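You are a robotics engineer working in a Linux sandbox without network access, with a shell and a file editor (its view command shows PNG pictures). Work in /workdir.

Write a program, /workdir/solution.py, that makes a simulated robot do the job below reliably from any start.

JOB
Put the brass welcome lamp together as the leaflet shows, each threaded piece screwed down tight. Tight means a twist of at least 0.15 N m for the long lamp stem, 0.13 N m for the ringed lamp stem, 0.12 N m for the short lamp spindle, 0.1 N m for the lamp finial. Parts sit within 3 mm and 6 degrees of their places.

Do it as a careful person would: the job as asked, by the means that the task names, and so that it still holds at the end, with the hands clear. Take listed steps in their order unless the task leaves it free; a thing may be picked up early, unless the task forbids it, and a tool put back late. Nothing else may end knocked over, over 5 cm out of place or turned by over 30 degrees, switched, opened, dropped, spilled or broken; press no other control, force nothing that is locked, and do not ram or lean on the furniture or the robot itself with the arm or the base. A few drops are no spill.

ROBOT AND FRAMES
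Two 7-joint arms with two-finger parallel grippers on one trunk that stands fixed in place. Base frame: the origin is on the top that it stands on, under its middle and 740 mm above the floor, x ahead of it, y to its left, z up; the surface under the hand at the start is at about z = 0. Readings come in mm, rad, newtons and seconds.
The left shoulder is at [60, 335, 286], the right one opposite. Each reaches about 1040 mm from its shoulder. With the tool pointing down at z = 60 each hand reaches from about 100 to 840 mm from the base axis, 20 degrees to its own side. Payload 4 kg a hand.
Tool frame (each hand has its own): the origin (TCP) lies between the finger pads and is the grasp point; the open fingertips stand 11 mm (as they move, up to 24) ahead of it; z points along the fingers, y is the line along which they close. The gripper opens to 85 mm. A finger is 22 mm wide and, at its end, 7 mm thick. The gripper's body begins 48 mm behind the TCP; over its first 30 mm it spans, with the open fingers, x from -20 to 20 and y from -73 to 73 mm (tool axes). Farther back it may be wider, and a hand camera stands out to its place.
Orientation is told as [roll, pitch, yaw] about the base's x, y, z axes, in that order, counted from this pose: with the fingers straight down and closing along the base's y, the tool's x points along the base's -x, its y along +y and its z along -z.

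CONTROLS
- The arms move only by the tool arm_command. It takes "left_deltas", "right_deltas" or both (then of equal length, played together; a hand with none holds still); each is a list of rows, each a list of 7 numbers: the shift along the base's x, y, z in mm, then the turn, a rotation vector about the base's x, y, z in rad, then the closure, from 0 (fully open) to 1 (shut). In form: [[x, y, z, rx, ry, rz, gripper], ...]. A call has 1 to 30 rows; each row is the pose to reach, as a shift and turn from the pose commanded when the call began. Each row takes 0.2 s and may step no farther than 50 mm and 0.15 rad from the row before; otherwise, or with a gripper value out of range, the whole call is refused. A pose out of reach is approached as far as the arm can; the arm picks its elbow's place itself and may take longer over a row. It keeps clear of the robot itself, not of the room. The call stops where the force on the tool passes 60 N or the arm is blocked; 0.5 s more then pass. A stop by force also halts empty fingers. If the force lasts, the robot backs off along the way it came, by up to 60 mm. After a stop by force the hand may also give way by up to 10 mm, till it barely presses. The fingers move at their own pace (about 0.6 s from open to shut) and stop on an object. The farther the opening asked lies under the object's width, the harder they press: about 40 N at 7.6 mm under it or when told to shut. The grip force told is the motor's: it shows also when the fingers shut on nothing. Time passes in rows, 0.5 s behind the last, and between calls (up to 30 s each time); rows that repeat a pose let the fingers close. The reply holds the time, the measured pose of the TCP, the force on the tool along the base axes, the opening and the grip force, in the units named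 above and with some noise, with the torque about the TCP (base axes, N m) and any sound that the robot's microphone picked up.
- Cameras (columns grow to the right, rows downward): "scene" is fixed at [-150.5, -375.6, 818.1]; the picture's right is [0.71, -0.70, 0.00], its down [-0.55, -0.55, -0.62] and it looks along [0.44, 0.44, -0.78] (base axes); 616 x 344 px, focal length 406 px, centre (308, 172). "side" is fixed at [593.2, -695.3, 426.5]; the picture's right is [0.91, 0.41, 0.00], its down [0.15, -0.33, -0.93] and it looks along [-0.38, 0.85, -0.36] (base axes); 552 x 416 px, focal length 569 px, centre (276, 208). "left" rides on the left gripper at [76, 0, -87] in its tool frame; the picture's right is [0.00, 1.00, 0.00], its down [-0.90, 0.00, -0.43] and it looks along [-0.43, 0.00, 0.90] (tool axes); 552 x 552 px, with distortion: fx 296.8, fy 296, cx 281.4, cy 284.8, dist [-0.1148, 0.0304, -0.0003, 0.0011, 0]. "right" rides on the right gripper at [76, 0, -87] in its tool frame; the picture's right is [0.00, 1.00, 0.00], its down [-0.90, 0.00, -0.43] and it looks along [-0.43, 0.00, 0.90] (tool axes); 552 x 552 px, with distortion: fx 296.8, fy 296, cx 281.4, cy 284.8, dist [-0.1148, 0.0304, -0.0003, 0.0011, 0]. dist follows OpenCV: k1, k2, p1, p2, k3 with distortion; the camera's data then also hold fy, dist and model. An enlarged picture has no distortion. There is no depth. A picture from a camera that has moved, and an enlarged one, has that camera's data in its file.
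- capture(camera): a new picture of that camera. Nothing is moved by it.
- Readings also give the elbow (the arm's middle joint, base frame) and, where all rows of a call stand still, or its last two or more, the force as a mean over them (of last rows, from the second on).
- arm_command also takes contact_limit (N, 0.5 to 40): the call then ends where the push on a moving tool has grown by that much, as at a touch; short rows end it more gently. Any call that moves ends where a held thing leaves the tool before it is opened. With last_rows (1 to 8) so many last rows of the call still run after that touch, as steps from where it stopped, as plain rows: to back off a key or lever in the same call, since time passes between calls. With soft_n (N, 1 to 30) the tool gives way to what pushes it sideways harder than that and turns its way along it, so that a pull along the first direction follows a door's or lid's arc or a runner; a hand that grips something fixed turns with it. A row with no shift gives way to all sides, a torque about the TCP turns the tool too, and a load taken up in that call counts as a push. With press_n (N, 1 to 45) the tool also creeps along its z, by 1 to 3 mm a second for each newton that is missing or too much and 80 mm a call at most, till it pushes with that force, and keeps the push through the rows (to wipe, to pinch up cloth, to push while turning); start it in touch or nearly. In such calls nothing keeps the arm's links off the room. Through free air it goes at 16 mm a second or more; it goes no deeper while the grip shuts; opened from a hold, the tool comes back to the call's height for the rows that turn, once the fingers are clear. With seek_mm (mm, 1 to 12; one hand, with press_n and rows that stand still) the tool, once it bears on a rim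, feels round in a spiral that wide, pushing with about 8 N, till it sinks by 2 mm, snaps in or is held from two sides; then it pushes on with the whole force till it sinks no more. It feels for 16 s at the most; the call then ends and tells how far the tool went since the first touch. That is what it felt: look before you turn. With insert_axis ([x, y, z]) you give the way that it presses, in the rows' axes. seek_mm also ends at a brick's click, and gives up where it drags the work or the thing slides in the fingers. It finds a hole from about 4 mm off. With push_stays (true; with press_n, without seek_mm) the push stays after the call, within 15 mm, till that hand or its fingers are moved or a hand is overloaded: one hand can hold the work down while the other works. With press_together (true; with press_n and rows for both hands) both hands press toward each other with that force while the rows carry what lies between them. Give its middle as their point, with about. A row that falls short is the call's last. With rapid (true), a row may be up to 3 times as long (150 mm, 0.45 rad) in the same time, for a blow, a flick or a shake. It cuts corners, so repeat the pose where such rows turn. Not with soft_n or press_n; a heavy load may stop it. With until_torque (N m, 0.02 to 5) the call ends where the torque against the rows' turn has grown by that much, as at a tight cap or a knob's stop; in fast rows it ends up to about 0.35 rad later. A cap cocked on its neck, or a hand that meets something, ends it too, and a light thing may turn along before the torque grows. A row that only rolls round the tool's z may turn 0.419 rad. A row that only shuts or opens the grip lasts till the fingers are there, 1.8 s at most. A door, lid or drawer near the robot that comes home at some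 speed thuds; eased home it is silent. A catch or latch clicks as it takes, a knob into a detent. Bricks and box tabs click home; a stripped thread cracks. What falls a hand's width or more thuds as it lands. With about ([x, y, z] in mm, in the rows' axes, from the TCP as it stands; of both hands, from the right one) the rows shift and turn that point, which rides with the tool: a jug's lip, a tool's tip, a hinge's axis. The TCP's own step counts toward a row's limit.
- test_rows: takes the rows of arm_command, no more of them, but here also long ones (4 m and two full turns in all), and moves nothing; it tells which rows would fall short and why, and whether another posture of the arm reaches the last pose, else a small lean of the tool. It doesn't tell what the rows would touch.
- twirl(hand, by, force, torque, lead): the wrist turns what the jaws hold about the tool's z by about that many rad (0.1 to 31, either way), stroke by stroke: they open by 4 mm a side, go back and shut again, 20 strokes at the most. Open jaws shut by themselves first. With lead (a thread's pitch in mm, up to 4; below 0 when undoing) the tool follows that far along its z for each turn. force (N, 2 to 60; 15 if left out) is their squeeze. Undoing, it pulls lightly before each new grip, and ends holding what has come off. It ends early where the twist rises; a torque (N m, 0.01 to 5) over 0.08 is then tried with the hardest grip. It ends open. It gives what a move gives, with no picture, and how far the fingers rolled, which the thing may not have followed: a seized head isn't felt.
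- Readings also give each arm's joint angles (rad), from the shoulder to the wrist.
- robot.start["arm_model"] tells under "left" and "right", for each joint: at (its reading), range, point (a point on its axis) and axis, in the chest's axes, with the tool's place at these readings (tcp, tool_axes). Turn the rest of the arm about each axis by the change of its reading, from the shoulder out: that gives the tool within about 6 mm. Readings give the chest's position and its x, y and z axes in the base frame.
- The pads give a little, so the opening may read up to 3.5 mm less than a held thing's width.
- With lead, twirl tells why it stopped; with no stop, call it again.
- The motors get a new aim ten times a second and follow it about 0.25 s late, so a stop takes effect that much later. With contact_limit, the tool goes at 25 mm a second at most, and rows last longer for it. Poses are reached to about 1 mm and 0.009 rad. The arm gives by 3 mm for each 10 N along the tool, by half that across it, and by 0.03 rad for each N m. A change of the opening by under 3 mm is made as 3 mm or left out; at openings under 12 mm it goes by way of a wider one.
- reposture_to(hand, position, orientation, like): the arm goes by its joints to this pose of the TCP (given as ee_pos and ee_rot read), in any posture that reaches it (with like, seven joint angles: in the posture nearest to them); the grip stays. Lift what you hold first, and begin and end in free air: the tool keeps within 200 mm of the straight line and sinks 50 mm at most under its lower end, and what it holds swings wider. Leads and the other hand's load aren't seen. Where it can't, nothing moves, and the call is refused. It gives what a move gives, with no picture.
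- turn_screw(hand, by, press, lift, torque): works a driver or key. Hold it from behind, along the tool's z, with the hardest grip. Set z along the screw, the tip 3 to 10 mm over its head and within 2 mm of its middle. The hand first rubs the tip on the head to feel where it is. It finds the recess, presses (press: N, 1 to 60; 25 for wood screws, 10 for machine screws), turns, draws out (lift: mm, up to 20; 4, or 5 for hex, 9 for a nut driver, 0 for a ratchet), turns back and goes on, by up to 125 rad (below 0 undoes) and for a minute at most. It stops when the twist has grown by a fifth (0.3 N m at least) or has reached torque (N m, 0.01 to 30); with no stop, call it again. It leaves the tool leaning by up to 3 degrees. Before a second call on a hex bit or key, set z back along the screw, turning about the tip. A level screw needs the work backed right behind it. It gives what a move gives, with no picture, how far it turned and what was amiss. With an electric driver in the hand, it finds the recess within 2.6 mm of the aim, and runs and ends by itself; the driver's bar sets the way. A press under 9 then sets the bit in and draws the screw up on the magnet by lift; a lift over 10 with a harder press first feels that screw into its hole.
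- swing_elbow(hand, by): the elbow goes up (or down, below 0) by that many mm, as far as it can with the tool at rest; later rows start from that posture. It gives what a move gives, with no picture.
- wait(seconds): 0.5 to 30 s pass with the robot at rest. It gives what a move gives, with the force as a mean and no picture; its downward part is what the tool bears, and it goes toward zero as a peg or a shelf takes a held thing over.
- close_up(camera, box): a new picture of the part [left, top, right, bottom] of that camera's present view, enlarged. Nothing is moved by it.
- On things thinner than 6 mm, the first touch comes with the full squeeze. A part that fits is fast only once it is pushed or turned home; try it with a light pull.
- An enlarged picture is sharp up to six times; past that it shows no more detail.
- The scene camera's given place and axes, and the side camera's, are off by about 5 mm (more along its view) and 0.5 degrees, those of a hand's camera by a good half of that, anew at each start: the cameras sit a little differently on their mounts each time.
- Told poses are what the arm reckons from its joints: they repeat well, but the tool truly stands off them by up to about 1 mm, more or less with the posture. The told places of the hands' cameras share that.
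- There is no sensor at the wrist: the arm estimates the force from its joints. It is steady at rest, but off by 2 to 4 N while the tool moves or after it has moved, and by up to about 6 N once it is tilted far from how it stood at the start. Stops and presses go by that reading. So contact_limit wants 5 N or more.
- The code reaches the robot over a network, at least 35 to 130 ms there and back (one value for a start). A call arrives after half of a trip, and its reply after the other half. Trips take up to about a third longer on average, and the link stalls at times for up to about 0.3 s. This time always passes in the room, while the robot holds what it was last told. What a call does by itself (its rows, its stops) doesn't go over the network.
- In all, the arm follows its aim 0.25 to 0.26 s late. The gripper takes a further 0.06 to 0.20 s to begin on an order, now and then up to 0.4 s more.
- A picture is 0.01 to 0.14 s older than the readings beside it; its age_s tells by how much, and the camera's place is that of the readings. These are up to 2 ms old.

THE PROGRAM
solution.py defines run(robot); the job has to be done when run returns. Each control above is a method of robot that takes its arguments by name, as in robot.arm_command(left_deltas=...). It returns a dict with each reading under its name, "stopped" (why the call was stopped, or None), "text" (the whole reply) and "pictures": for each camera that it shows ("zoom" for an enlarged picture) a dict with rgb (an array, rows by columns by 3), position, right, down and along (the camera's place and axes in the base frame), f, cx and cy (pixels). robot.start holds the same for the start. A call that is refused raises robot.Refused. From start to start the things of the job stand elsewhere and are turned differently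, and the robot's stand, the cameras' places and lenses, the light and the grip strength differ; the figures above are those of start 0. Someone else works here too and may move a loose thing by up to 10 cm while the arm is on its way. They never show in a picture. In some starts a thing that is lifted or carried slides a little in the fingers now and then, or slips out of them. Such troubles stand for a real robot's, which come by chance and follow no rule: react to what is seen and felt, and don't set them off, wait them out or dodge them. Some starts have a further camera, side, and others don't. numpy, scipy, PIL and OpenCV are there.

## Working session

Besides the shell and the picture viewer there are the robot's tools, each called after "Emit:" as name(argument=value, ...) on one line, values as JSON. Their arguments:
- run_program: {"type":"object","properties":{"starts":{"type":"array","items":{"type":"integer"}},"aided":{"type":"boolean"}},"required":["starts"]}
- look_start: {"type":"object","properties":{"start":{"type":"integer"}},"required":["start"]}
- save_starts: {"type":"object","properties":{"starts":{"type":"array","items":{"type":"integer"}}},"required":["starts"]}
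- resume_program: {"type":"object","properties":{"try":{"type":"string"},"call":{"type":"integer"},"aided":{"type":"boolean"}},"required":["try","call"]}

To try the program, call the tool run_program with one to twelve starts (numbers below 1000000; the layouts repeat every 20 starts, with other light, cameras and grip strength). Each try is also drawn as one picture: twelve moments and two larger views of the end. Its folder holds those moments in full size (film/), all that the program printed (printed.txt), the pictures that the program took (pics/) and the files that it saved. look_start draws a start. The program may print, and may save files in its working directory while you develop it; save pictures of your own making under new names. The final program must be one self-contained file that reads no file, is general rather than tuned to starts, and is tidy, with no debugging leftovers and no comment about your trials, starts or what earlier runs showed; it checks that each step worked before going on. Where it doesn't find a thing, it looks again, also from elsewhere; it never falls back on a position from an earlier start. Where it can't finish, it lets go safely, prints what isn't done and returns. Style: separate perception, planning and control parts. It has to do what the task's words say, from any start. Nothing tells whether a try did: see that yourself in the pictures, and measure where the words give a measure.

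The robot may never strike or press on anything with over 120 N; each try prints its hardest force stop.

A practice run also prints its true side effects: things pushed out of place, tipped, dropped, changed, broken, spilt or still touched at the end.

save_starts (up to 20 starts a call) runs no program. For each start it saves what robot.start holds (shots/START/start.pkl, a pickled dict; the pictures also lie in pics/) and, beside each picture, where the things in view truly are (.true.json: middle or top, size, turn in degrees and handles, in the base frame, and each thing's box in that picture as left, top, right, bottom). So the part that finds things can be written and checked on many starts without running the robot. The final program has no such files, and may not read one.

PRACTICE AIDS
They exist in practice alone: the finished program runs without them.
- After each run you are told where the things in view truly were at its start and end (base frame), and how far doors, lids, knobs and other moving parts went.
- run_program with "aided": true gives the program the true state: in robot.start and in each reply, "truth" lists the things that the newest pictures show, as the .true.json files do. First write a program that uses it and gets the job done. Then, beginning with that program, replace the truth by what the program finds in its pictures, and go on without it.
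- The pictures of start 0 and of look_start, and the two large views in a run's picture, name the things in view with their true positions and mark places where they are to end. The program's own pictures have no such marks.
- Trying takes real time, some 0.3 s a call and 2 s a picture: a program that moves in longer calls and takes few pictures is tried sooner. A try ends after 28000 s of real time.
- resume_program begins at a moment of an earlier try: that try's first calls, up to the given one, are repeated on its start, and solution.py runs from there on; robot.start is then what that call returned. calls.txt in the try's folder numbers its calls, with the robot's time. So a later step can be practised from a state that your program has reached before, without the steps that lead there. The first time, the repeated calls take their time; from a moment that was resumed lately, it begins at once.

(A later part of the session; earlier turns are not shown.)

```bash
cd /workdir; cat src/b_see.py src/c_scene.py
```

```text
# --------------------------------------------------------------------------------------------------
# Perception
# --------------------------------------------------------------------------------------------------

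PICTURE_SIZE = 552
BRASS_LEVEL = 0.08          # (red - blue) / sum: brass lies above this, the table and the hands below
EDGE_NOISE = 0.25


def fingertip_reach(opening):
    """How far the fingertips stand ahead of the grasp point."""
    return float(np.interp(opening, (0, 17, 25, 38, 51, 68, 85), (23.9, 24.1, 23.8, 22.6, 20.7, 16.7, 11)))


def hand_boxes(opening):
    """The fingers and the palm as boxes (x from, to, y from, to, z from, to) in the tool frame."""
    half, tip = opening / 2, fingertip_reach(opening)
    finger = ((-11, 11, half, half + 8, tip - 14, tip), (-11, 11, half, half + 15, tip - 42, tip - 14),
              (-20, 20, half, half + 35, -58, tip - 42))
    mirrored = tuple((x0, x1, -y1, -y0, z0, z1) for x0, x1, y0, y1, z0, z1 in finger)
    return finger + mirrored + ((-20, 20, -73, 73, -78, -58),)


def box_corners(box):
    return np.array([(x, y, z) for x in box[0:2] for y in box[2:4] for z in box[4:6]], float)


@dataclass(frozen=True)
class Camera:
    """A camera's lens and its pose, whose axes are the picture's right, down and along."""
    pose: Pose
    focal: np.ndarray
    centre: np.ndarray
    distortion: np.ndarray

    @staticmethod
    def of(picture):
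        axes = np.array([picture["right"], picture["down"], picture["along"]], float).T
        return Camera(Pose(np.array(picture["position"], float), axes),
                      np.array([picture["f"], picture.get("fy", picture["f"])], float),
                      np.array([picture["cx"], picture["cy"]], float),
                      np.array(picture.get("dist", np.zeros(5)), float))

    def at(self, pose):
        return replace(self, pose=pose)

    def project(self, points):
        local = self.pose.local(points)
        flat = np.clip(local[..., :2] / np.maximum(local[..., 2:], 1.0), -2, 2)
        x, y = flat[..., 0], flat[..., 1]
        k1, k2, p1, p2, k3 = self.distortion
        rr = x * x + y * y
        scale = 1 + rr * (k1 + rr * (k2 + rr * k3))
        bent = np.stack([x * scale + 2 * p1 * x * y + p2 * (rr + 2 * x * x),
                         y * scale + 2 * p2 * x * y + p1 * (rr + 2 * y * y)], -1)
        return bent * self.focal + self.centre

    def point_at(self, pixels, z):
        """Where the rays through the pixels meet the level plane at height z (NaN if they don't)."""
        bent = (np.asarray(pixels, float).reshape(-1, 1, 2) - self.centre) / self.focal
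        flat = cv2.undistortPoints(bent, np.eye(3), self.distortion)[:, 0]
        rays = np.column_stack([flat, np.ones(len(flat))]) @ self.pose.axes.T
        fall = np.where(rays[:, 2] < -0.05, rays[:, 2], np.nan)
        return self.pose.origin + rays * ((z - self.pose.origin[2]) / fall)[:, None]

    def pixels_per_mm(self, point):
        return self.focal[0] / max(self.pose.local(point)[2], 1.0)


def fill_hull(image, pixels, value=1):
    hull = cv2.convexHull(np.round(pixels.reshape(-1, 2) * 16).astype(np.int32))
    cv2.fillConvexPoly(image, hull, value, shift=4)


def draw(camera, bodies):
    """The pixels that the bodies cover."""
    mask = np.zeros((PICTURE_SIZE, PICTURE_SIZE), np.uint8)
    for body in bodies:
        rings = camera.project(body.rings())
        if body.piece.spouts:
            for ring in rings:
                cv2.fillPoly(mask, [np.round(ring * 16).astype(np.int32)], 1, shift=4)
            rings = rings[:, np.cos(5 * RING_ANGLES) <= 0]
        for lower in range(len(rings) - 1):
            fill_hull(mask, rings[lower:lower + 2])
    return mask


def grown(mask, pixels):
    return cv2.dilate(mask.astype(np.uint8), cv2.getStructuringElement(cv2.MORPH_ELLIPSE, (2 * pixels + 1,) * 2)) > 0


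def sample(image, pixels, order=0, outside=0):
    return map_coordinates(image, [pixels[..., 1], pixels[..., 0]], order=order, cval=outside)


class View:
    """A picture from a hand's camera, whose mount is its pose in the tool frame."""

    def __init__(self, picture, tool, opening, mount, held=None):
        self.camera = Camera.of(picture).at(tool @ mount)
        self.tool = tool
        self.rgb = cv2.GaussianBlur(picture["rgb"].astype(np.float32), (0, 0), 0.8)
        self.brassiness = (self.rgb[..., 0] - self.rgb[..., 2]) / (self.rgb.sum(2) + 6)
        self.shade = np.log(self.rgb.sum(2) + 20)
        self.hidden = draw(self.camera, [held] if held else [])
        for box in hand_boxes(opening):
            fill_hull(self.hidden, self.camera.project(tool.apply(box_corners(box))))

    def without(self, things):
        """The view with the things counted as hidden."""
        view = copy.copy(self)
        view.hidden = self.hidden | grown(draw(self.camera, [body for thing in things for body in thing.bodies]), 4)
        return view


def contour_points(body, eye):
    """Points where the piece's surface turns away from the eye, and the contour's direction there.

    Both are in the piece's own frame. They lie on its circles and on the flanks between them.
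    """
    eye = body.pose.local(eye)
    profile = np.array(body.piece.profile, float)
    steps = np.diff(np.vstack([(0, profile[0, 1]), profile, (0, profile[-1, 1])]), axis=0)
    normals = np.column_stack([steps[:, 1], -steps[:, 0]])
    distance, bearing = math.hypot(eye[0], eye[1]), math.atan2(eye[1], eye[0])
    rings = piece_rings(body.piece)
    along_rings = np.roll(rings, -1, 1) - np.roll(rings, 1, 1)
    points, directions = [], []
    for i, (r, z) in enumerate(profile):
        facing = normals[i:i + 2, :1] * (distance * np.cos(RING_ANGLES - bearing) - r) + normals[i:i + 2, 1:] * (eye[2] - z)
        stride = int(np.clip(round(24 / r), 1, 8))
        chosen = np.flatnonzero((facing[0] * facing[1] < 0) & (np.arange(len(RING_ANGLES)) % stride == 0))
        points.append(rings[i, chosen])
        directions.append(along_rings[i, chosen])
    for (r, z), step, (outward, upward) in zip(profile[:-1], steps[1:-1], normals[1:-1]):
        cosine = (r * outward - upward * (eye[2] - z)) / (outward * distance) if outward * distance else 2
        if abs(cosine) < 1 and not body.piece.spouts:
            shares = np.linspace(0, 1, int(np.linalg.norm(step) * distance / np.linalg.norm(eye)) + 2)[1:-1, None]
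            for side in (-1, 1):
                radial = heading(bearing + side * math.acos(cosine))
                flank = step[0] * radial + step[1] * UP
                points.append(r * radial + z * UP + shares * flank)
                directions.append(np.tile(flank, (len(shares), 1)))
    directions = np.vstack(directions)
    return np.vstack(points), directions / np.linalg.norm(directions, axis=1, keepdims=True)


class Outline:
    """The outline that some bodies should have in a view, and the brass edges found near it."""

    def __init__(self, view, camera, bodies, reach):
        mask = draw(camera, bodies)
        self.points, owners, pixels, normals = [], [], [], []
        for index, body in enumerate(bodies):
            points, directions = contour_points(body, camera.pose.origin)
            here = camera.project(body.pose.apply(points))
            along = camera.project(body.pose.apply(points + 0.05 * directions)) - here
            across = along[:, ::-1] * (1, -1) / np.maximum(np.linalg.norm(along, axis=1, keepdims=True), 1e-9)
            outward = sample(mask, here - 2 * across).astype(int) - sample(mask, here + 2 * across)
            clear = sum(sample(view.hidden, here + step * across, outside=1) for step in (-4, 0, 4)) == 0
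            keep = (outward != 0) & clear
            self.points.append(points[keep])
            owners.append(np.full(keep.sum(), index))
            pixels.append(here[keep])
            normals.append(across[keep] * outward[keep, None])
        self.owner, pixels, self.normals = np.concatenate(owners), np.vstack(pixels), np.vstack(normals)
        self.scale = np.array([camera.pixels_per_mm(body.pose.apply(body.piece.height / 2 * UP))
                               for body in bodies])[self.owner]
        self._find_edges(view, pixels, reach)

    def _find_edges(self, view, pixels, reach):
        """An edge is where the brass colour ends; a step in the shade tells its place more closely."""
        span = math.ceil(max(reach * self.scale.max(initial=1), 2)) + 3
        offsets = np.arange(-span, span + 1.0)
        lines = pixels[:, None] + offsets[:, None] * self.normals[:, None]
        colour, shade = (sample(image, lines, 1, np.nan) for image in (view.brassiness, view.shade))
        fading = np.nan_to_num(colour[:, :-4] - colour[:, 4:])
        step = np.nan_to_num(np.abs(shade[:, 1:-3] - shade[:, 3:-1]))
        strength = np.maximum(fading, 0) + np.clip(fading / 0.05, 0, 1) * step
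        peaks = (strength[:, 1:-1] >= np.maximum(strength[:, :-2], strength[:, 2:])) & (strength[:, 1:-1] > 0.06)
        peaks &= (colour[:, 1:-5] > BRASS_LEVEL - 0.15) & (colour[:, 5:-1] < BRASS_LEVEL + 0.03)
        best = np.argmax(peaks * strength[:, 1:-1] / (1 + (2 * offsets[3:-3] / span) ** 2), axis=1)
        rows = np.arange(len(pixels))
        before, peak, after = (strength[rows, best + k] for k in range(3))
        fraction = 0.5 * (after - before) / np.maximum(2 * peak - before - after, 1e-6)
        self.found = peaks[rows, best]
        self.edges = pixels + (offsets[best + 3] + np.where(self.found, fraction, 0))[:, None] * self.normals
        self.backed = ~self.found & (colour[:, span:].min(axis=1) > BRASS_LEVEL)

    def misses(self, camera, bodies):
        """How far outside the found edges the bodies' outline runs, in mm, point by point."""
        pixels = np.vstack([camera.project(body.pose.apply(points)) for body, points in zip(bodies, self.points)])
        return ((pixels - self.edges) * self.normals).sum(1) / self.scale


@dataclass
class Fit:
    """The best values of a model, and how much of its outline the pictures bear out."""
    values: np.ndarray
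    support: float      # share of the visible outline that lies on a brass edge
    agreement: float    # the same, leaving out where other brass lies behind the outline
    points: int         # how many of its points do
    matched: int        # how many points of all the bodies do

    @property
    def good(self):
        return self.points >= 12 and self.support > 0.35 and self.agreement > 0.75


def fit_outlines(model, views, start, spread, reach=6.0, slack=0.5, only=None):
    """Fits model(values, view) -> (camera, bodies) to the brass edges in the views.

    start (0 where it is left out) and spread are what is known of the values beforehand, reach is
    how far off the outline may be at first, and slack how far in the end. With only, the body of
    that index alone judges the fit.
    """
    start, spread = np.pad(np.array(start, float), (0, len(spread) - len(start))), np.array(spread, float)
    values = start.copy()
    while reach > 0.3:
        outlines = [Outline(view, *model(values, view), reach) for view in views]

        def misses(guess):
            return np.concatenate([outline.misses(*model(guess, view))[outline.found]
                                   for outline, view in zip(outlines, views)])

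        now = misses(values)
        slopes = np.column_stack([(misses(values + change) - now) * 100 for change in np.diag(spread / 100)])
        step = np.zeros(len(values))
        for _ in range(6):
            trust = 1 / (1 + ((now + slopes @ step) / (0.5 * reach)) ** 2) ** 2
            weighted = slopes.T * trust / EDGE_NOISE ** 2
            step = -np.linalg.solve(weighted @ slopes + np.eye(len(values)), weighted @ now + (values - start) / spread)
        values = values + step * spread
        reach *= 0.7
    close, backed, owner = [], [], []
    for view in views:
        camera, bodies = model(values, view)
        outline = Outline(view, camera, bodies, 1.4 * slack)
        close.append(outline.found & (np.abs(outline.misses(camera, bodies)) < np.maximum(slack, 1.5 / outline.scale)))
        backed.append(outline.backed)
        owner.append(outline.owner)
    close, backed, owner = map(np.concatenate, (close, backed, owner))
    judged = np.ones(len(owner), bool) if only is None else owner == only
    points = int(close[judged].sum())
    return Fit(values, points / max(judged.sum(), 1), points / max((judged & ~backed).sum(), 1), points, int(close.sum()))


# The table is mapped in square cells, each with the height from which the air above it is free.
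CELL = 4.0
MAP_CORNER = np.array([-100.0, -700.0])
CELLS = np.stack(np.meshgrid(np.arange(230), np.arange(350), indexing="ij"), -1) * CELL + MAP_CORNER
UNSEEN_HEIGHT = 280.0
LEAST_PATCH = 100.0         # square mm of brass that are worth a look


def table_pixels(view):
    """The pixels that have the colour which prevails on the table in front of the robot."""
    red, green, blue = cv2.split(cv2.GaussianBlur(view.rgb, (0, 0), 1.0))
    tints = [tint / (red + green + blue + 6) for tint in (red - blue, green - (red + blue) / 2)]
    middle = CELLS[55:130:2, 60:290:2].reshape(-1, 2)
    pixels = view.camera.project(np.column_stack([middle, np.zeros(len(middle))]))
    pixels = pixels[sample(view.hidden, pixels, outside=1) == 0]
    if len(pixels) < 50:
        return np.zeros(red.shape, bool)
    alike = [np.abs(tint - np.median(sample(tint, pixels))) < slack for tint, slack in zip(tints, (0.04, 0.024))]
    return (cv2.medianBlur((alike[0] & alike[1]).astype(np.uint8), 5) > 0) & (view.hidden == 0)


def free_heights(view, things):
    """For each cell, the lowest height through which the view shows the table or a known thing."""
    free = (table_pixels(view) | (view.without(things).hidden > view.hidden)).astype(np.uint8)
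    heights = np.full(CELLS.shape[:2], UNSEEN_HEIGHT)
    for z in np.arange(UNSEEN_HEIGHT - 20, -1, -20):
        points = np.dstack([CELLS, np.full(CELLS.shape[:2], z)])
        local = view.camera.pose.local(points)
        in_front = np.abs(local[..., :2]).max(-1) < 1.3 * local[..., 2]
        heights[in_front & (sample(free, view.camera.project(points)) > 0)] = z
    return heights


def brass_patches(view):
    """The patches of brass that lie on the table, each with its place."""
    table = table_pixels(view)
    brass = (view.brassiness > BRASS_LEVEL + 0.03) & (view.hidden == 0)
    count, labels, stats, centres = cv2.connectedComponentsWithStats(brass.astype(np.uint8))
    for label in range(1, count):
        place = view.camera.point_at(centres[label], 10)[0]
        if np.isnan(place).any() or stats[label, cv2.CC_STAT_AREA] < LEAST_PATCH * view.camera.pixels_per_mm(place) ** 2:
            continue
        patch = labels == label
        surround = grown(patch, 6) & ~grown(patch, 3) & (view.hidden == 0)
        if table[surround].sum() > 0.4 * surround.sum():
            yield patch, place


def centroid(mask):
    moments = cv2.moments(mask.astype(np.uint8), binaryImage=True)
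    return np.array([moments["m10"], moments["m01"]]) / max(moments["m00"], 1)


def covered(view, thing):
    return draw(view.camera, thing.bodies) > view.hidden


def brass_share(view, thing):
    """How much of what the thing should cover in the view is brass."""
    shown = covered(view, thing)
    return np.count_nonzero(shown & (view.brassiness > BRASS_LEVEL)) / max(np.count_nonzero(shown), 1)


def overlap(first, second):
    return np.count_nonzero(first & second) / max(np.count_nonzero(first | second), 1)


def lay_over(view, patch, thing):
    """The thing shifted to where it covers the patch, and how well it then overlaps with it."""
    level = thing.height / 4
    target, here = view.camera.point_at(centroid(patch), level)[0], thing.bodies[0].waist
    for _ in range(3):
        thing = thing.moved([*(target - here)[:2], 0, 0, 0, 0])
        drawn = covered(view, thing)
        here = view.camera.point_at(centroid(drawn), level)[0]
        if not 0.25 < np.count_nonzero(drawn) / np.count_nonzero(patch) < 4 or np.isnan(here).any():
            return thing, 0.0
    return thing, overlap(drawn, patch)


def spins(thing):
    """The turns about the vertical from which to start a fit: only the bowl's spouts tell one."""
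    return (0.0, 0.42, -0.42) if BOWL in thing.pieces and thing.pose.lean < 0.5 else (0.0,)


def play(thing):
    """How far each piece that only slips on may sit off the lamp's axis, in x and in y."""
    return [0.5] * 2 * sum(not piece.lead for piece in thing.pieces[1:])


def with_play(thing, shifts):
    """The thing's bodies, with those that only slip on shifted off its axis."""
    pairs = iter(np.reshape(shifts, (-1, 2)))
    return [Body(body.piece, body.pose.shifted((*next(pairs), 0))) if index and not body.piece.lead else body
            for index, body in enumerate(thing.bodies)]


def locate(views, thing, doubt, reach=8.0):
    """The thing where the views show it, near where it was thought to be, and the fit.

    doubt tells how far its height and its lean may be off.
    """
    def model(values, view):
        return view.camera, with_play(thing.moved(values), values[6:])

    turning = 0.3 if BOWL in thing.pieces or thing.pose.lean > 0.05 else 1e-3
    spread = [10, 10, doubt[0], doubt[1], doubt[1], turning] + play(thing)
    slack = 0.5 if thing.upright and len(views) == 1 else 1.0
    fits = [fit_outlines(model, views, [0, 0, 0, 0, 0, spin], spread, reach, slack) for spin in spins(thing)]
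    fit = max(fits, key=lambda each: each.support)
    return thing.moved(fit.values), fit


def resting_poses(piece):
    """The piece standing, leaning and lying in all directions, each time touching the table."""
    tips = [np.zeros(3)] + [tilt * heading(angle) for tilt in (0.4, 1.0, math.pi / 2, 2.1) for angle in RING_ANGLES[::6]]
    for axes in map(turn, tips):
        yield Thing((piece,), Pose(-(piece_rings(piece) @ axes[2]).min() * UP, axes))


def patch_at(view, place):
    """The patch of brass that covers the most of the place in the view."""
    near = np.zeros(view.hidden.shape, np.uint8)
    fill_hull(near, view.camera.project([place + 25 * heading(angle) for angle in RING_ANGLES[::6]]))
    brass = (view.brassiness > BRASS_LEVEL) & (view.hidden == 0)
    labels = cv2.connectedComponents(brass.astype(np.uint8))[1]
    return brass & (labels == np.argmax(np.bincount(labels[brass & (near > 0)], minlength=1)))


def identify(views, place, pieces):
    """Which of the pieces rests at the place, in whatever pose, by views from several sides; or None."""
    patches = [patch_at(view, place) for view in views]
    areas = [patch.sum() / view.camera.pixels_per_mm(place) ** 2 for view, patch in zip(views, patches)]
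    typical = np.argsort(areas)[len(views) // 2]
    if areas[typical] < LEAST_PATCH:
        return None

    def match(thing):
        return np.mean([overlap(covered(view, thing), patch) for view, patch in zip(views, patches)])

    found = []
    for piece in pieces:
        laid = [lay_over(views[typical], patches[typical], thing) for thing in resting_poses(piece)]
        for guess in sorted((thing for thing, share in laid if share > 0.3), key=match, reverse=True)[:5]:
            thing, fit = locate(views, guess, (5.0, 0.3), 10.0)
            print("DEV identify", piece.name, round(match(guess), 2), round(match(thing), 2), round(fit.support, 2), round(fit.agreement, 2), fit.points, np.round(thing.place, 1), np.round(thing.pose.axes[:, 2], 2))
            if fit.good and fit.points > 150 and match(thing) > 0.5:
                found.append((fit.agreement + match(thing), thing))
    return max(found, key=lambda entry: entry[0])[1] if found else None


def find_mount(views, mount, thing):
    """A camera's true mount and the thing's place, from views of it from many sides; and the fit."""
    def estimate(values):
        return mount @ nudge(values[:6]), thing.moved([values[6], values[7], 0, 0, 0, values[8]])

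    def model(values, view):
        refined, placed = estimate(values)
        return view.camera.at(view.tool @ refined), with_play(placed, values[9:])

    spread = [3, 3, 4, 0.006, 0.006, 0.006, 10, 10, 0.3 if BOWL in thing.pieces else 1e-3] + play(thing)
    fit = fit_outlines(model, views, [], spread, 12.0)
    return *estimate(fit.values), fit


def find_hold(view, held):
    """How the piece sits in the hand (a Body in the tool frame), and the fit.

    One picture hardly tells a shift along the pads from one across them, so the piece is taken to
    have slid straight down unless that leaves its outline unexplained.
    """
    def model(values, _):
        return view.camera, [Body(held.piece, view.tool @ nudge(values) @ held.pose)]

    def best(spread):
        fits = []
        for slide in (0, 10, 20, 30, 40):
            fits.append(fit_outlines(model, [view], [*(-slide * held.pose.axes[:, 2]), 0, 0, 0], spread, 8.0))
            if fits[-1].good:
                break
        return max(fits, key=lambda each: each.agreement)

    straight, askew = best((0.2, 0.4, 5, 0.003, 0.004, 0.1)), best((2, 0.4, 5, 0.005, 0.15, 0.1))
    print("DEV hold", np.round(straight.values, 3), round(straight.agreement, 2), np.round(askew.values, 3), round(askew.agreement, 2))
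    fit = straight if straight.good and straight.agreement > askew.agreement - 0.2 else askew
    return Body(held.piece, nudge(fit.values) @ held.pose), fit


def find_seating(view, lamp):
    """The lamp as the view shows it, how far its top piece stands above its seat and leans, and the fit."""
    def model(values, _):
        *below, top = with_play(lamp.moved(values), values[9:])
        pose = Pose(top.origin + values[6] * UP, turn((values[7], values[8], 0)) @ top.pose.axes)
        return view.camera, below + [Body(top.piece, pose)]

    spread = [4, 4, 0.3, 0.002, 0.002, 0.3 if BOWL in lamp.pieces else 1e-3, 4, 0.02, 0.02] + play(lamp)
    fits = []
    for rise in np.arange(0, 40, 8):
        fits += [fit_outlines(model, [view], [0, 0, 0, 0, 0, spin, rise], spread, 8.0, only=len(lamp.pieces) - 1)
                 for spin in spins(lamp)]
        if any(each.good for each in fits):
            break
    fit = max(fits, key=lambda each: (each.good, each.matched))
    return lamp.moved(fit.values).standing(), fit.values[6], math.hypot(*fit.values[7:9]), fit
```

```bash
cd /workdir; cat dev/build.py dev/hooks.py dev/d.py dev/stats.py dev/sub.py dev/drops.py dev/lying.py; ls runs | tail -20
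```

```text
import glob,sys
src=''.join(open(f).read() for f in sorted(glob.glob('/workdir/src/[a-y]_*.py')))
for f in sys.argv[1:]: src+='\n\n'+open(f).read()
open('/workdir/solution.py','w').write(src); compile(src,'solution.py','exec'); print(src.count('\n'),'lines')
# ---- development hooks (not part of the final program)
import pickle, traceback
np.set_printoptions(suppress=True, linewidth=250)
DEV = {"views": [], "tag": "", "truth": {}, "clock": 0}
_vinit = View.__init__
def _vkeep(self, picture, tool, opening, mount, held=None):
    _vinit(self, picture, tool, opening, mount, held)
    p = {k: v for k, v in picture.items() if k != "rgb"}
    p["png"] = cv2.imencode(".png", picture["rgb"][:, :, ::-1])[1].tobytes()
    job = DEV.get("job")
    DEV["views"].append(dict(picture=p, tool=(tool.origin, tool.axes), opening=opening, mount=(mount.origin, mount.axes), tag=DEV["tag"],
        side=job.active.side if job and job.active else None,
        held=(job.active.held.piece.name, job.active.held.origin, job.active.held.pose.axes) if job and job.active and job.active.held else None,
        things={k.name: (len(t.pieces), t.place, t.pose.axes) for k, t in job.things.items()} if job else None,
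        missing=[k.name for k in job.missing] if job else None))
View.__init__ = _vkeep
class _Robot:
    def __init__(s, r): s.r = r; s.start = r.start; s.Refused = r.Refused
    def __getattr__(s, n):
        def call(**kw):
            if "before" in DEV: kw = DEV["before"](s.r, n, kw) or kw
            try: rep = getattr(s.r, n)(**kw)
            except s.r.Refused as e:
                print(f"   [{DEV['clock']:.0f}] {n} REFUSED {e}"); raise
            for side, sg in SIDES.items():
                if f"{side}_elbow" in rep: DEV[side] = max(DEV.get(side, 0), round(sg * rep[f"{side}_elbow"][1]))
            DEV["clock"] = rep.get("clock", DEV["clock"])
            for t in rep.get("truth") or []: DEV["truth"][t["name"]] = t
            ex = [l for l in rep["text"].split("\n") if any(w in l for w in ("heard", "leant", "out of reach", "fall short", "left the", "slid")) or (l.startswith("stopped") and "twist" not in l and "contact_limit" not in kw)]
            if ex: print(f"   [{DEV['clock']:.0f}] {n}: {' | '.join(ex)[:200]}")
            return rep
        return call
def _r(x, n=1): return np.round(np.array(x, float), n).tolist()
def _wrap(name, after=None):
    f = getattr(Job, name)
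    def g(self, *a, **k):
        old = DEV["tag"]; DEV["tag"] = old + "/" + name
        try: out = f(self, *a, **k)
        finally: DEV["tag"] = old
        text = after(self, out, *a, **k) if after else ""
        if text and not (name == "spot" and "calibrate" in old): print(f"[{DEV['clock']:.0f} v{len(DEV['views'])}] {name} {text}")
        return out
    setattr(Job, name, g)
def _err(key, thing):
    t = DEV["truth"].get(key.name)
    return _r(thing.place[:2] - t["centre"][:2]) if t else ""
_wrap("look_around", lambda s, o, arm: f"strays {[_r(p[:2], 0) for p in o[1]]}" if o[1] and len(s.missing) < 3 else "")
_wrap("calibrate", lambda s, o, side: f"{side} {_r(s.arms[side].mount.origin - (76, 0, -87), 2)}")
_wrap("spot", lambda s, o, arm, key, *a: f"{key.name} {_r(s.things[key].place[:2], 2)} {_err(key, s.things[key])} {DEV['fit']}")
_wrap("pick_up", lambda s, o, piece, g: o and f"{s.active.side} {piece.name} roll {s.active.roll:.2f} tilt {g[0].tilt} held {_r(s.active.held.origin, 2)} w {s.active.opening} F {s.active.read('grasp_force')}")
_wrap("put_down", lambda s, o, *a: "done")
_wrap("study", lambda s, o, place: f"{_r(place, 0)} -> missing {[k.name for k in s.missing]}")
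for _n in ("put_on", "take_aim", "tighten", "inspect", "check_hold", "search", "reach_for_top"): _wrap(_n)
_wrap("swing", lambda s, o, arm, goal, room: f"{o} {arm.side} lean {goal.lean:.2f} q {_r(arm.joints, 2)}")
_wrap("take_off", lambda s, o: "done")
_wrap("add", lambda s, o, piece: f"{piece.name} DONE")
_loc = locate
def locate(*a, **k):
    t, f = _loc(*a, **k); DEV["fit"] = f"z {f.values[2]:.2f} sup {f.support:.2f}/{f.agreement:.2f}"; return t, f
_jinit = Job.__init__
def _jkeep(self, robot): _jinit(self, robot); DEV["job"] = self
Job.__init__ = _jkeep
_run = run
def run(robot):
    try: _run(_Robot(robot))
    except Exception: traceback.print_exc(file=__import__("sys").stdout)
    finally:
        job = DEV.get("job")
        pickle.dump(dict(views=DEV["views"], heights=job.heights), open("dev.pkl", "wb"))
        print("." + " " * 2600 + ".\nEND", DEV["clock"], [p.name for p in job.finished][-1], "elbows", DEV.get("left"), DEV.get("right"))
import sys; sys.path.insert(0,'dev')
from load import load; S=load()
import pickle,numpy as np,cv2,time
np.set_printoptions(suppress=True,linewidth=200)
P={p.name:p for p in S.PIECES}
def dl(run): return pickle.load(open(f'runs/{run}/dev.pkl','rb'))
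def held(d): return S.Body(P[d['held'][0]],S.Pose(d['held'][1],d['held'][2])) if d['held'] else None
a_=np.arcsin(.4298); RIG=S.Pose(np.array([76,0,-87.]),np.array([[0,1,0],[-np.cos(a_),0,-np.sin(a_)],[-np.sin(a_),0,np.cos(a_)]]).T)
def mnt(m): return S.Pose(*m) if isinstance(m,tuple) else m if isinstance(m,S.Pose) else RIG@S.nudge(m)
def vec(m):
    p=RIG.inverse()@mnt(m); return np.array([*p.origin,*cv2.Rodrigues(p.axes)[0].ravel()])
def mk(d,mount=None,hide=False):
    p=dict(d['picture']); p['rgb']=cv2.imdecode(np.frombuffer(p['png'],np.uint8),1)[:,:,::-1]
    tool=S.Pose(*d['tool']); h=held(d) if hide else None
    v=S.View(p,tool,d['opening'],mnt(d['mount'] if mount is None else mount),S.Body(h.piece,tool@h.pose) if h else None); v.raw=p['rgb']; return v
def thing(d,name):
    n,pl,sp=d['things'][name]; i=S.PIECES.index(P[name]); return S.Thing(S.PIECES[i:i+n],S.Pose(pl,sp if np.ndim(sp) else S.turn(sp*S.UP)))
def overlay(v,cam,bodies,gain=1.4,dots=True):
    im=np.clip(v.raw[:,:,::-1]*gain,0,255).astype(np.uint8); im[v.hidden>0]//=2
    if not dots: return im
    o=S.Outline(v,cam,bodies,0.8); px=np.vstack([cam.project(b.pose.apply(q)) for b,q in zip(bodies,o.points)]); m=o.misses(cam,bodies)
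    for q,f,e in zip(px,o.found,m): cv2.circle(im,tuple(np.round(q*16).astype(int)),24,(0,255,0) if f and abs(e)<.3 else (0,255,255) if f else (0,0,255),-1,cv2.LINE_AA,4)
    return im
def sheet(ims,cols,size=400,out='tmp/m1.png'):
    ims=[cv2.resize(i,(size,size),interpolation=cv2.INTER_AREA) for i in ims]
    while len(ims)%cols: ims.append(ims[0]*0)
    cv2.imwrite(out,np.vstack([np.hstack(ims[i:i+cols]) for i in range(0,len(ims),cols)]))
import types
def offjob(run,i=-1):
    D=dl(run); d=D['views'][i]; j=S.Job.__new__(S.Job)
    j.arms={s:types.SimpleNamespace(calibrated=True,held=None,side=s) for s in S.SIDES}; j.active=None; j.heights=D['heights']
    j.things={P[n]:thing(d,n) for n in d['things']}; j.missing={P[n] for n in d['missing']}
    return j,D
def mapim(j,size=3):
    h=np.clip(j.heights/280*255,0,255).astype(np.uint8); im=cv2.cvtColor(cv2.resize(h,None,fx=size,fy=size,interpolation=0),cv2.COLOR_GRAY2BGR)
    for t in j.things.values():
        for b in t.bodies:
            for r in b.rings(): cv2.polylines(im,[np.round(((r[:,:2]-S.MAP_CORNER)/S.CELL*size)[:,::-1]).astype(np.int32)],True,(0,200,255),1)
    return im[::-1,::-1]
import sys,glob,re,numpy as np,collections
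np.set_printoptions(suppress=True,linewidth=200,precision=2)
N=lambda s:[float(x) for x in re.findall(r'-?\d+\.?\d*(?:e-?\d+)?',s)]
st=collections.defaultdict(lambda:collections.defaultdict(list))
for f in sorted(glob.glob(f'runs/{sys.argv[1]}_*/printed.txt')):
    piece=None; tw=0; ev=[]
    for l in open(f):
        m=re.search(r'pick_up (\w+) (.*) roll (\S+) tilt (\S+) .* w (\S+) F (\S+)',l)
        if m:
            piece=m[2]; tw=0; st[piece]['w'].append(float(m[5]))
            if float(m[4]): ev.append(f'tilt {piece} {m[4]}')
        elif l.startswith('DEV hold'):
            v=N(l); st[piece]['hold'].append(v[:3]+[v[6]])
            if abs(v[2])>1.5 or v[6]<v[13]-.08: ev.append(f'slide {piece} {v[:7]} {v[7:]}' if v[6]<v[13]-.08 else f'slide {piece} {v[2]:.1f}')
        elif l.startswith('DEV depth'): st[piece]['depth'].append(N(l)[:3])
        elif l.startswith('DEV twirl'): tw+=N(l)[0]
        elif l.startswith('DEV seat'):
            v=N(l); st[piece]['seat'].append([v[2],v[3]*100,v[5]])
            if tw: st[piece]['tw'].append(tw)
        elif 'put_down' in l: ev.append(f'moved {piece}')
        elif not re.match(r'\[\d+ v|DEV|---|END|\s+\[\d+\] test_rows',l) : ev.append(l.strip()[:150])
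    print(f.split('/')[1],'|'.join(ev)[:int(sys.argv[2]) if len(sys.argv)>2 else 700])
for p,d in st.items():
    print(p)
    for k,v in d.items(): v=np.array(v); print('   ',k,len(v),'min',v.min(0).round(2),'med',np.median(v,0).round(2),'max',v.max(0).round(2))
def sub(f,a,b):
    s=open(f).read(); assert s.count(a)==1,(f,a,s.count(a)); open(f,'w').write(s.replace(a,b))
def between(f,a,b,new):
    s=open(f).read(); i=s.index(a); j=s.index(b,i+1) if b else len(s); open(f,'w').write(s[:i]+new+s[j:])
# ---- development: opens the fingers at a random moment of each piece's first carry
import random
_cmd, _grip = Arm._command, Arm.grip
DEV["dropped"] = set()
def _fgrip(self, body):
    ok = _grip(self, body)
    DEV["fuse"] = None
    if ok and "fetch" in DEV["tag"] and "relocate" not in DEV["tag"] and body.piece not in DEV["dropped"]:
        DEV["dropped"].add(body.piece)
        DEV["fuse"] = random.Random(int(body.origin[0] * 1000)).randint(6, 38)
    return ok
def _fcommand(self, poses, **options):
    if self.held and self.closure == 1 and DEV.get("fuse") is not None and not options:
        n = DEV["fuse"]
        if n < len(poses):
            DEV["fuse"] = None
            rows = self._rows((poses + [poses[-1]] * 3)[:min(n + 3, 30)])
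            for r in rows[n:]: r[6] = 1 - (self.held.piece.grip_width + 8) / 85
            key = f"{self.side}_deltas"
            self._note(self.robot.arm_command(**{key: rows}))
            self._note(self.robot.arm_command(**{key: [[0, 0, 0, 0, 0, 0, 1]] * 3}))
            load, self.held = self.load, None
            print("FORCED DROP", load.piece.name, _r(load.origin, 0), "lamp gap", round(gap(load.origin, DEV["job"].lamp.place)))
            DEV["fell"] = load.piece
            raise Drop(load)
        DEV["fuse"] -= len(poses)
    return _cmd(self, poses, **options)
Arm._command, Arm.grip = _fcommand, _fgrip
def _told(s, o, *a):
    piece = DEV.pop("fell", None)
    if piece:
        t = DEV["truth"].get(piece.name, {})
        mine = s.things.get(piece)
        return f"FELL {piece.name} truth {t.get('centre')} {t.get('size')} mine " + ("MISSING" if piece in s.missing else "ON LAMP" if mine is None else f"{_r(mine.top.pose.apply(piece.height / 2 * UP))} axis {_r(mine.pose.axes[:, 2], 2)}")
_wrap("search", _told)
for _n in ("fetch", "relocate"): _wrap(_n)
# ---- development: tips pieces over at random places and has the program stand them up again
import random
def _joints(job): 
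    a = job.active
    return f"q {_r(a.read('joint angles'), 2)} elbow {_r(a.read('elbow'), 0)}"
_wrap("relocate", lambda s, o, *a: f"{o} " + (_joints(s) if s.active else ""))
_g0 = Arm.grip
def _g1(self, body):
    ok = _g0(self, body)
    if "relocate" in DEV["tag"]: print("   GRIP lean", round(self.pose.lean, 2), "tilt", round(math.asin(np.clip(self.held.pose.axes[0, 2], -1, 1)), 2) if ok else None, _r(self.pose.origin, 0), _joints(DEV["job"]))
    return ok
Arm.grip = _g1
_l0 = Arm.let_go
def _l1(self):
    if self.held: print("   PUT lean", round(self.pose.lean, 2), "piece", round(self.load.pose.lean, 2), _r(self.load.origin), _joints(DEV["job"]))
    _l0(self)
Arm.let_go = _l1
def _run(robot):
    job = Job(robot)
    job.get_ready(); job.search(True)
    rng = random.Random(int(robot.start["left_ee_pos"][0] * 10) + SEED)
    for piece in (LONG_STEM, FINIAL, RINGED_STEM, SPINDLE):
        def tip():
            job.free_hand(); job.search(); job.make_room()
            arm = job.fetch(piece)
            room = job.room()
            for _ in range(200):
                place = np.array([rng.uniform(200, 520), rng.uniform(-330, 330), 0])
                if room.clearance(place[None]) < 50: continue
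                roll = math.pi + rng.uniform(-2.3, 2.3)
                pose = tool_pose(arm.side, place + 70 * UP, roll, 0.7)
                if reach_margin(arm.side, pose) > 0 and comfortable(arm.side, pose) and room.clearance(pose.apply(hand_points(60, arm.held))) > 10 and job.travel(arm, [pose]) is not None: break
            arm.move(arm.aim.shifted((2 - arm.load.rings()[..., 2].min()) * UP))
            load = arm.load
            job.note_fall(load); arm.held = None; arm.set_opening(70); arm.move(arm.aim.shifted(-60 * arm.aim.axes[:, 2]))
            job.park()
        def mend():
            job.free_hand(); job.search()
            if piece in job.missing: raise Trouble("not found")
            t = job.things[piece]; print("LIES", piece.name, _r(t.place, 0), _r(t.pose.axes[:, 2], 2))
            job.make_room()
            if not job.things[piece].upright: raise job.lose(piece, "cannot be stood up")
            job.missing.add(piece); job.search()
            if piece in job.missing or not job.things[piece].upright: raise Trouble("not standing after all")
        global ATTEMPTS
        ATTEMPTS = 3
        print("RESULT", piece.name, job.persist(tip) and job.persist(mend))
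    job.persist(job.withdraw)
SEED = 0
018_start24
018_start26
019_start20
019_start21
019_start22
019_start23
019_start26
019_start28
020_start30
020_start31
020_start32
020_start33
020_start34
020_start35
020_start36
020_start37
020_start38
020_start39
020_start43
020_start49
```

```bash
cd /workdir; grep -n -B6 -A25 "too hard" runs/020_start37/printed.txt | cut -c1-220 | head -90; grep -c "too hard" runs/*/printed.txt | grep -v ":0"; grep -h "DEV twirl" runs/020_*/printed.txt | sed -E 's/DEV twirl [0-9.]+ //; s/ \[.*//' | sed -E 's/[0-9.]+/N/g' | sort | uniq -c
```

```text
72-DEV depth short lamp spindle [-0.65  0.8   6.62] [-0.4, -1.5, 3.4] True
73-DEV twirl 6.999 None [-0.6  0.2 32.4] [0.005 0.011 0.   ] 2.43 [-0.365  0.148] 35.6
74-DEV twirl 6.999 None [ 0.   0.6 31.4] [-0.007 -0.006  0.   ] 2.42 [-0.353  0.164] 35.1
75-DEV twirl 6.999 None [ 0.   0.3 31.1] [ 0.001 -0.009  0.   ] 2.42 [-0.353  0.166] 35.1
76-DEV twirl 6.999 None [-0.5 -0.3 30.5] [0.004 0.    0.   ] 2.42 [-0.354  0.155] 35.6
77-DEV twirl 6.999 None [-0.8 -0.2 29.3] [ 0.004 -0.008  0.   ] 2.42 [-0.353  0.164] 35.6
78:   [830] twirl: stopped: it turns too hard, or the strokes slip, at about 0.25 N m
79:DEV twirl 2.915 it turns too hard, or the strokes slip, at about 0.25 N m [-0.5 -0.1 29.6] [ 0.001 -0.     0.   ] 3.15 [-0.525  0.243] 36.0
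80-DEV seat [-0.643 -0.036 -0.207  0.003] 1.0 1.0 50
81-DEV seat [-0.049  0.147 -0.272  0.003] 1.0 1.0 52
82-DEV twirl 6.999 None [ 0.4 -0.6 27.2] [-0.006 -0.004  0.   ] 3.85 [-0.682  0.335] 36.4
83-DEV twirl 6.999 None [ 0.3 -0.3 28.2] [-0.005  0.003  0.   ] 3.85 [-0.668  0.319] 35.6
84-DEV twirl 6.999 None [ 0.  -0.  28.7] [-0.005  0.002  0.   ] 3.85 [-0.641  0.304] 36.8
85-DEV twirl 6.999 None [ 0.6 -0.4 29.1] [-0.002 -0.     0.   ] 3.86 [-0.654  0.311] 36.0
86-DEV twirl 6.999 None [-0.1  0.1 30.5] [0.007 0.002 0.   ] 3.84 [-0.695  0.328] 36.0
87-DEV twirl 6.999 None [ 0.5 -0.4 31.8] [-0.005 -0.001  0.   ] 3.86 [-0.728  0.353] 36.4
88-DEV twirl 6.999 None [ 0.2 -0.1 32.1] [-0.006 -0.007  0.   ] 3.86 [-0.688  0.333] 36.4
89-DEV twirl 6.999 None [ 0.3 -0.4 32.7] [-0.     0.006  0.   ] 3.85 [-0.66   0.304] 36.0
90-DEV twirl 6.999 None [ 0.  -0.7 33.2] [0.    0.005 0.   ] 3.85 [-0.653  0.3  ] 36.0
91-DEV twirl 6.999 None [ 0.4 -0.6 34. ] [ 0.001 -0.002  0.   ] 3.86 [-0.712  0.339] 36.0
92-[1299 v78] take_off done
93-Setback: the short lamp spindle did not come to sit fast
94-DEV hold [-0.131 -0.524 -3.538 -0.    -0.002 -0.006] 0.99 [-1.319 -0.471 -2.482 -0.006  0.004  0.011] 1.0
95-[1312 v79] put_down done
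96-[1317 v80] spot short lamp spindle [219.83, 38.96]  z 0.05 sup 1.00/1.00
97-[1324 v81] spot short lamp spindle [220.02, 38.94]  z -0.04 sup 0.97/0.97
98-[1328 v81] pick_up right short lamp spindle roll 1.72 tilt 0.0 held [0.01, 0.0, 27.1] w 23.7 F 26.6
99-[1334 v82] spot lamp foot [116.48, 106.14]  z 3.42 sup 0.92/0.92
100-DEV hold [-0.048 -0.301 -0.106 -0.001 -0.     0.003] 0.97 [-0.165 -0.304  0.005 -0.001  0.001  0.002] 0.97
101-DEV depth short lamp spindle [-0.14  0.55  9.21] [0.0, -0.4, 0.2] True
102-[1349 v84] spot lamp foot [116.63, 106.63]  z 2.13 sup 0.81/0.81
103-DEV hold [-0.031  0.02  -0.651 -0.    -0.001 -0.002] 0.99 [ 0.058  0.014 -0.728 -0.    -0.004 -0.   ] 0.99
104-DEV depth short lamp spindle [-0.6  -0.01  9.96] [-0.6, -2.0, 2.7] True
runs/020_start33/printed.txt:2
runs/020_start37/printed.txt:2
    181 None
      1 it has come off its thread and is still held
      2 it turns too hard, or the strokes slip, at about N N m
    114 the twist at the wrist rose to the torque asked for
```

```bash
cd /workdir; grep -n -B8 -A30 "too hard" runs/020_start33/printed.txt | cut -c1-200 | head -90; for f in runs/020_*/printed.txt; do echo $f $(grep -o "F [0-9.]*" $f | head -9 | cut -c3- | tr '\n' ' '); done
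```

```text
111-[1080 v89] spot lamp foot [202.15, 193.82]  z -0.31 sup 0.99/0.99
112-DEV hold [ 0.128 -0.189 -0.045  0.     0.002  0.006] 0.97 [ 0.321 -0.189 -0.253  0.     0.     0.001] 0.97
113-DEV depth lamp finial [0.32 0.12 4.75] [-1.0, -1.4, 0.8] True
114-DEV twirl 6.999 None [ 0.7 -0.  31. ] [-0.004 -0.014  0.   ] 2.42 [-0.213  0.136] 35.3
115-DEV twirl 6.999 None [ 0.5  0.1 29.5] [0.002 0.004 0.   ] 2.43 [-0.211  0.117] 34.9
116-DEV twirl 6.999 None [ 0.3 -0.2 28.6] [ 0.005 -0.003  0.   ] 2.42 [-0.206  0.12 ] 35.3
117-DEV twirl 6.999 None [ 1.  -0.1 28.8] [-0.003  0.009  0.   ] 2.42 [-0.206  0.112] 34.9
118-DEV twirl 6.999 None [ 1.2  0.5 28.5] [0. 0. 0.] 2.43 [-0.204  0.119] 35.3
119:   [1280] twirl: stopped: it turns too hard, or the strokes slip, at about 0.23 N m
120:DEV twirl 2.443 it turns too hard, or the strokes slip, at about 0.23 N m [ 0.5  0.2 27.2] [0.001 0.004 0.   ] 0.36 [ 0.267 -0.155] 35.3
121-DEV seat [-0.166  0.177  0.15   0.016] 0.96 0.96 68
122-DEV seat [-0.009 -0.059  0.16   0.015] 0.87 0.87 62
123-DEV twirl 6.999 None [ 0.7 -0.2 29.2] [ 0.001 -0.007  0.   ] 3.85 [-0.464  0.281] 34.9
124-DEV twirl 6.999 None [ 0.5  0.1 30.6] [ 0.002 -0.004  0.   ] 3.86 [-0.442  0.265] 35.3
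125-DEV twirl 6.999 None [ 0.6 -0.  32.6] [ 0.005 -0.003  0.   ] 3.86 [-0.429  0.253] 35.3
126-DEV twirl 6.999 None [ 0.7  0.3 33. ] [ 0.001 -0.002  0.   ] 3.87 [-0.426  0.251] 34.9
127-DEV twirl 6.999 None [ 0.5  0.6 35.1] [-0.004  0.     0.   ] 3.86 [-0.421  0.248] 35.3
128-   [1550] twirl: stopped: it has come off its thread and is still held
129-DEV twirl 6.458 it has come off its thread and is still held [ 0.6 -0.2 40.5] [0.001 0.003 0.   ] 6.46 [-1.016  0.637] 23.1
130-   [1554] arm_command: heard: thud | stopped in row 12 (right hand): the held thing left the tool; the commanded pose is now the measured one
131-Setback: the lamp finial has slipped out of the hand
132-   [1556] arm_command: heard: thud
133-[1578 v92] swing True right lean 0.00 q [1.3, 0.49, -0.01, 1.16, 0.01, 1.48, -1.31]
134-[1578 v94] look_around strays [[349.0, 127.0]]
135-DEV seat [ -0.507   0.364 -30.525   0.034] 1.0 1.0 4
136-DEV seat [-0.371  0.312 32.     0.   ] 0.0 0.0 0
137-DEV seat [-0.011 -0.478 36.217  0.002] 0.06 0.09 4
138-Setback: the lamp finial is not on the lamp
139-[1609 v100] look_around strays [[349.0, 127.0]]
140-DEV identify lamp finial 0.8 0.93 0.98 0.98 819 [364.7 118.5  10.9] [-0.88  0.47  0.04]
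141-DEV identify lamp finial 0.79 0.93 0.98 0.98 821 [364.8 118.5  11. ] [-0.88  0.47  0.03]
142-DEV identify lamp finial 0.78 0.93 0.97 0.97 814 [364.8 118.5  11. ] [-0.88  0.47  0.04]
143-DEV identify lamp finial 0.78 0.55 0.36 0.49 164 [356.6 123.1  11.8] [-0.25  0.07  0.97]
144-DEV identify lamp finial 0.78 0.53 0.2 0.27 162 [359.  121.3  21.3] [-0.49  0.62 -0.61]
145-[1630 v106] study [349.0, 127.0, 10.0] -> missing []
146-Setback: the lamp finial cannot be stood up
147-[1646 v106] swing True right lean 0.00 q [0.96, 0.5, -0.02, 1.16, 0.0, 1.49, -0.97]
148-[1646 v108] look_around strays [[347.0, 129.0]]
149-[1670 v113] swing True right lean 0.00 q [0.98, 0.66, -0.02, 1.31, 0.01, 1.18, 2.11]
150-DEV identify lamp finial 0.8 0.93 0.99 0.99 830 [364.6 118.4  10.7] [-0.89  0.46  0.05]
runs/020_start30/printed.txt 36.8 36.1 37.2 36.0 37.1 37.1 36.7 37.0 36.9
runs/020_start31/printed.txt 38.0 37.6 37.8 37.5 37.8 38.1 38.1 37.9
runs/020_start32/printed.txt 39.8 39.8 39.5 39.5 39.9 39.8 39.9 39.9 40.1
runs/020_start33/printed.txt 20.9 20.4 20.9 21.1 20.7 20.7 21.1 20.5 20.6
runs/020_start34/printed.txt 41.4 40.9 40.9 41.4 40.4 41.1 41.2 41.2
runs/020_start35/printed.txt 40.7 40.6 40.4 41.4 40.7 41.5 40.8 40.7 40.7
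runs/020_start36/printed.txt 30.5 30.9 31.0 30.9 30.5 30.8 30.8 30.6 30.7
runs/020_start37/printed.txt 27.0 26.8 26.7 26.6 27.0 27.0 26.7 26.6 26.1
runs/020_start38/printed.txt 32.3 31.6 32.0 31.3 32.2 31.6 31.6 31.7
runs/020_start39/printed.txt 42.9 42.8 42.6 42.8 42.6 42.5 43.3 42.8 42.8
runs/020_start43/printed.txt 32.8 32.8 32.8 32.9 32.6 32.2 33.0 32.4
runs/020_start49/printed.txt 26.6 26.7 26.9 26.6 27.0 27.0 26.3 26.4 26.8
```

```bash
cd /workdir; grep -h -B2 -A1 "leant" runs/*/printed.txt | cut -c1-230 | head -30; for f in runs/019_*/printed.txt runs/020_*/printed.txt; do echo $f $(tail -1 $f); done; ls runs/020_start33 runs/020_start33/* | head -30
```

```text
  >> arm_command ['right hand out of reach, approached as far as the arm can: row 3 (row 3: joint 6, 7 at its end (1 is at the shoulder); short by 8.0 mm and 0.122 rad)', 'stops so far: 2, the hardest at 87 N']
  >> arm_command ['right hand out of reach, approached as far as the arm can: row 1 (row 1: joint 6, 7 at its end (1 is at the shoulder); short by 30.0 mm and 0.0 rad)', 'stops so far: 2, the hardest at 87 N']
  >> arm_command ['left hand out of reach, approached as far as the arm can: row 3 (row 3: the arm would meet the other arm; short by 9.0 mm and 0.052 rad)', 'the right forearm leant on something, up to 20 N', 'stops so far: 2, th
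  >> arm_command ['left hand out of reach, approached as far as the arm can: row 1 (row 1: the arm would meet the other arm; short by 34.0 mm and 0.0 rad)', 'the right forearm leant on something, up to 18 N', 'stops so far: 2, the
  >> arm_command ['left hand out of reach, approached as far as the arm can: row 1 (row 1: the arm would meet the other arm; short by 6.0 mm and 0.0 rad)', 'the right forearm leant on something, up to 18 N', 'stops so far: 2, the 
  >> arm_command ['the right forearm leant on something, up to 19 N', 'stops so far: 2, the hardest at 87 N']
  >> arm_command ['left hand out of reach, approached as far as the arm can: row 1 (row 1: the arm would meet the other arm; short by 34.0 mm and 0.0 rad)', 'the right forearm leant on something, up to 19 N', 'stops so far: 2, the
  >> arm_command ['left hand out of reach, approached as far as the arm can: row 1 (row 1: the arm would meet the other arm; short by 40.0 mm and 0.14 rad)', 'the right forearm leant on something, up to 19 N', 'stops so far: 2, th
  >> arm_command ['left hand out of reach, approached as far as the arm can: row 1 (row 1: the arm would meet the other arm; short by 40.0 mm and 0.14 rad)', 'the right forearm leant on something, up to 19 N', 'stops so far: 2, th
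  >> arm_command ['left hand out of reach, approached as far as the arm can: row 1 (row 1: the arm would meet the other arm; short by 39.0 mm and 0.0 rad)', 'the right forearm leant on something, up to 19 N', 'stops so far: 2, the
wide lamp collar 39.7 [305.3, 111.2, 290.0] [-0.03, -0.042, -1.208] F [6.4, 20.0, 1.0] T [-1.71, 0.69, 0.48] w 68.4 0.0
  >> arm_command ['left hand out of reach, approached as far as the arm can: row 1 (row 1: the arm would meet the other arm; short by 40.0 mm and 0.105 rad)', 'the right forearm leant on something, up to 19 N', 'stops so far: 2, t
 40.6 [305.3, 111.2, 290.0] [-0.03, -0.042, -1.208] F [6.3, 20.1, 1.0] T [-1.71, 0.7, 0.48] w 68.4 0.0
  >> arm_command ['the right forearm leant on something, up to 20 N', 'stops so far: 2, the hardest at 87 N']
 42.0 [304.7, 110.8, 290.0] [-0.035, -0.044, -1.206] F [6.1, 19.5, 1.3] T [-1.6, 0.72, 0.55] w 0.0 33.2
  >> arm_command ['left hand out of reach, approached as far as the arm can: row 1 (row 1: the arm would meet the other arm; short by 39.0 mm and 0.0 rad)', 'the right forearm leant on something, up to 18 N', 'stops so far: 2, the
  >> arm_command ['the right forearm leant on something, up to 18 N', 'stops so far: 2, the hardest at 87 N']
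  >> wait ['stops so far: 2, the hardest at 87 N']
--
DEV identify long lamp stem 0.66 0.42 0.08 0.11 95 [261.2 277.1  15.5] [ 0.41 -0.91  0.07]
[231 v62] study [266.0, 254.0, 10.0] -> missing []
   [242] arm_command: the left upper arm leant on something, up to 65 N | stopped in row 23 (left hand): the arm was blocked (upper arm on something outside); the commanded pose is now the measured one
Setback: the left arm stopped on its way: stopped in row 23 (left hand): the arm was blocked (upper arm on something outside); the commanded pose is now the measured one
   [258] arm_command: the left upper arm leant on something, up to 65 N | stopped in row 23 (left hand): the arm was blocked (upper arm on something outside); the commanded pose is now the measured one
Setback: the left arm stopped on its way: stopped in row 23 (left hand): the arm was blocked (upper arm on something outside); the commanded pose is now the measured one
[262 v63] spot long lamp stem [264.59, 219.3] [-0.4, -40.7] z 0.01 sup 1.00/1.00
   [265] arm_command: the left upper arm leant on something, up to 45 N
   [266] arm_command: the left upper arm leant on something, up to 63 N
Setback: the long lamp stem or something near it is in the fingers' way
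--
runs/019_start20/printed.txt END 759.3 lamp foot elbows 447 336
runs/019_start21/printed.txt END 4360.2 lamp foot elbows 436 672
runs/019_start22/printed.txt END 859.1 lamp foot elbows 391 470
runs/019_start23/printed.txt END 755.9 lamp foot elbows 481 422
runs/019_start26/printed.txt END 764.1 lamp foot elbows 342 526
runs/019_start28/printed.txt END 1842.5 lamp foot elbows 401 601
runs/020_start30/printed.txt END 1134.5 lamp finial elbows 351 363
runs/020_start31/printed.txt END 1155.5 lamp finial elbows 353 423
runs/020_start32/printed.txt END 1131.4 lamp finial elbows 396 354
runs/020_start33/printed.txt END 1905.8 small lamp collar elbows 413 377
runs/020_start34/printed.txt END 1054.4 lamp finial elbows 416 515
runs/020_start35/printed.txt END 1336.6 lamp finial elbows 365 346
runs/020_start36/printed.txt END 1088.9 lamp finial elbows 556 367
runs/020_start37/printed.txt END 3197.0 lamp oil bowl elbows 462 621
runs/020_start38/printed.txt END 1077.5 lamp finial elbows 338 449
runs/020_start39/printed.txt END 1139.5 lamp finial elbows 544 402
runs/020_start43/printed.txt END 1047.5 lamp finial elbows 334 497
runs/020_start49/printed.txt END 1188.8 lamp finial elbows 556 337
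runs/020_start33/calls.txt
runs/020_start33/dev.pkl
runs/020_start33/film.png
runs/020_start33/printed.txt
runs/020_start33/solution.py

runs/020_start33:
calls.txt
dev.pkl
film
film.png
pics
printed.txt
solution.py

runs/020_start33/film:
00_0s.png
01_51s.png
02_90s.png
03_142s.png
04_207s.png
05_365s.png
06_549s.png
07_893s.png
08_1066s.png
09_1346s.png
10_1603s.png
11_1906s.png

runs/020_start33/pics:
```

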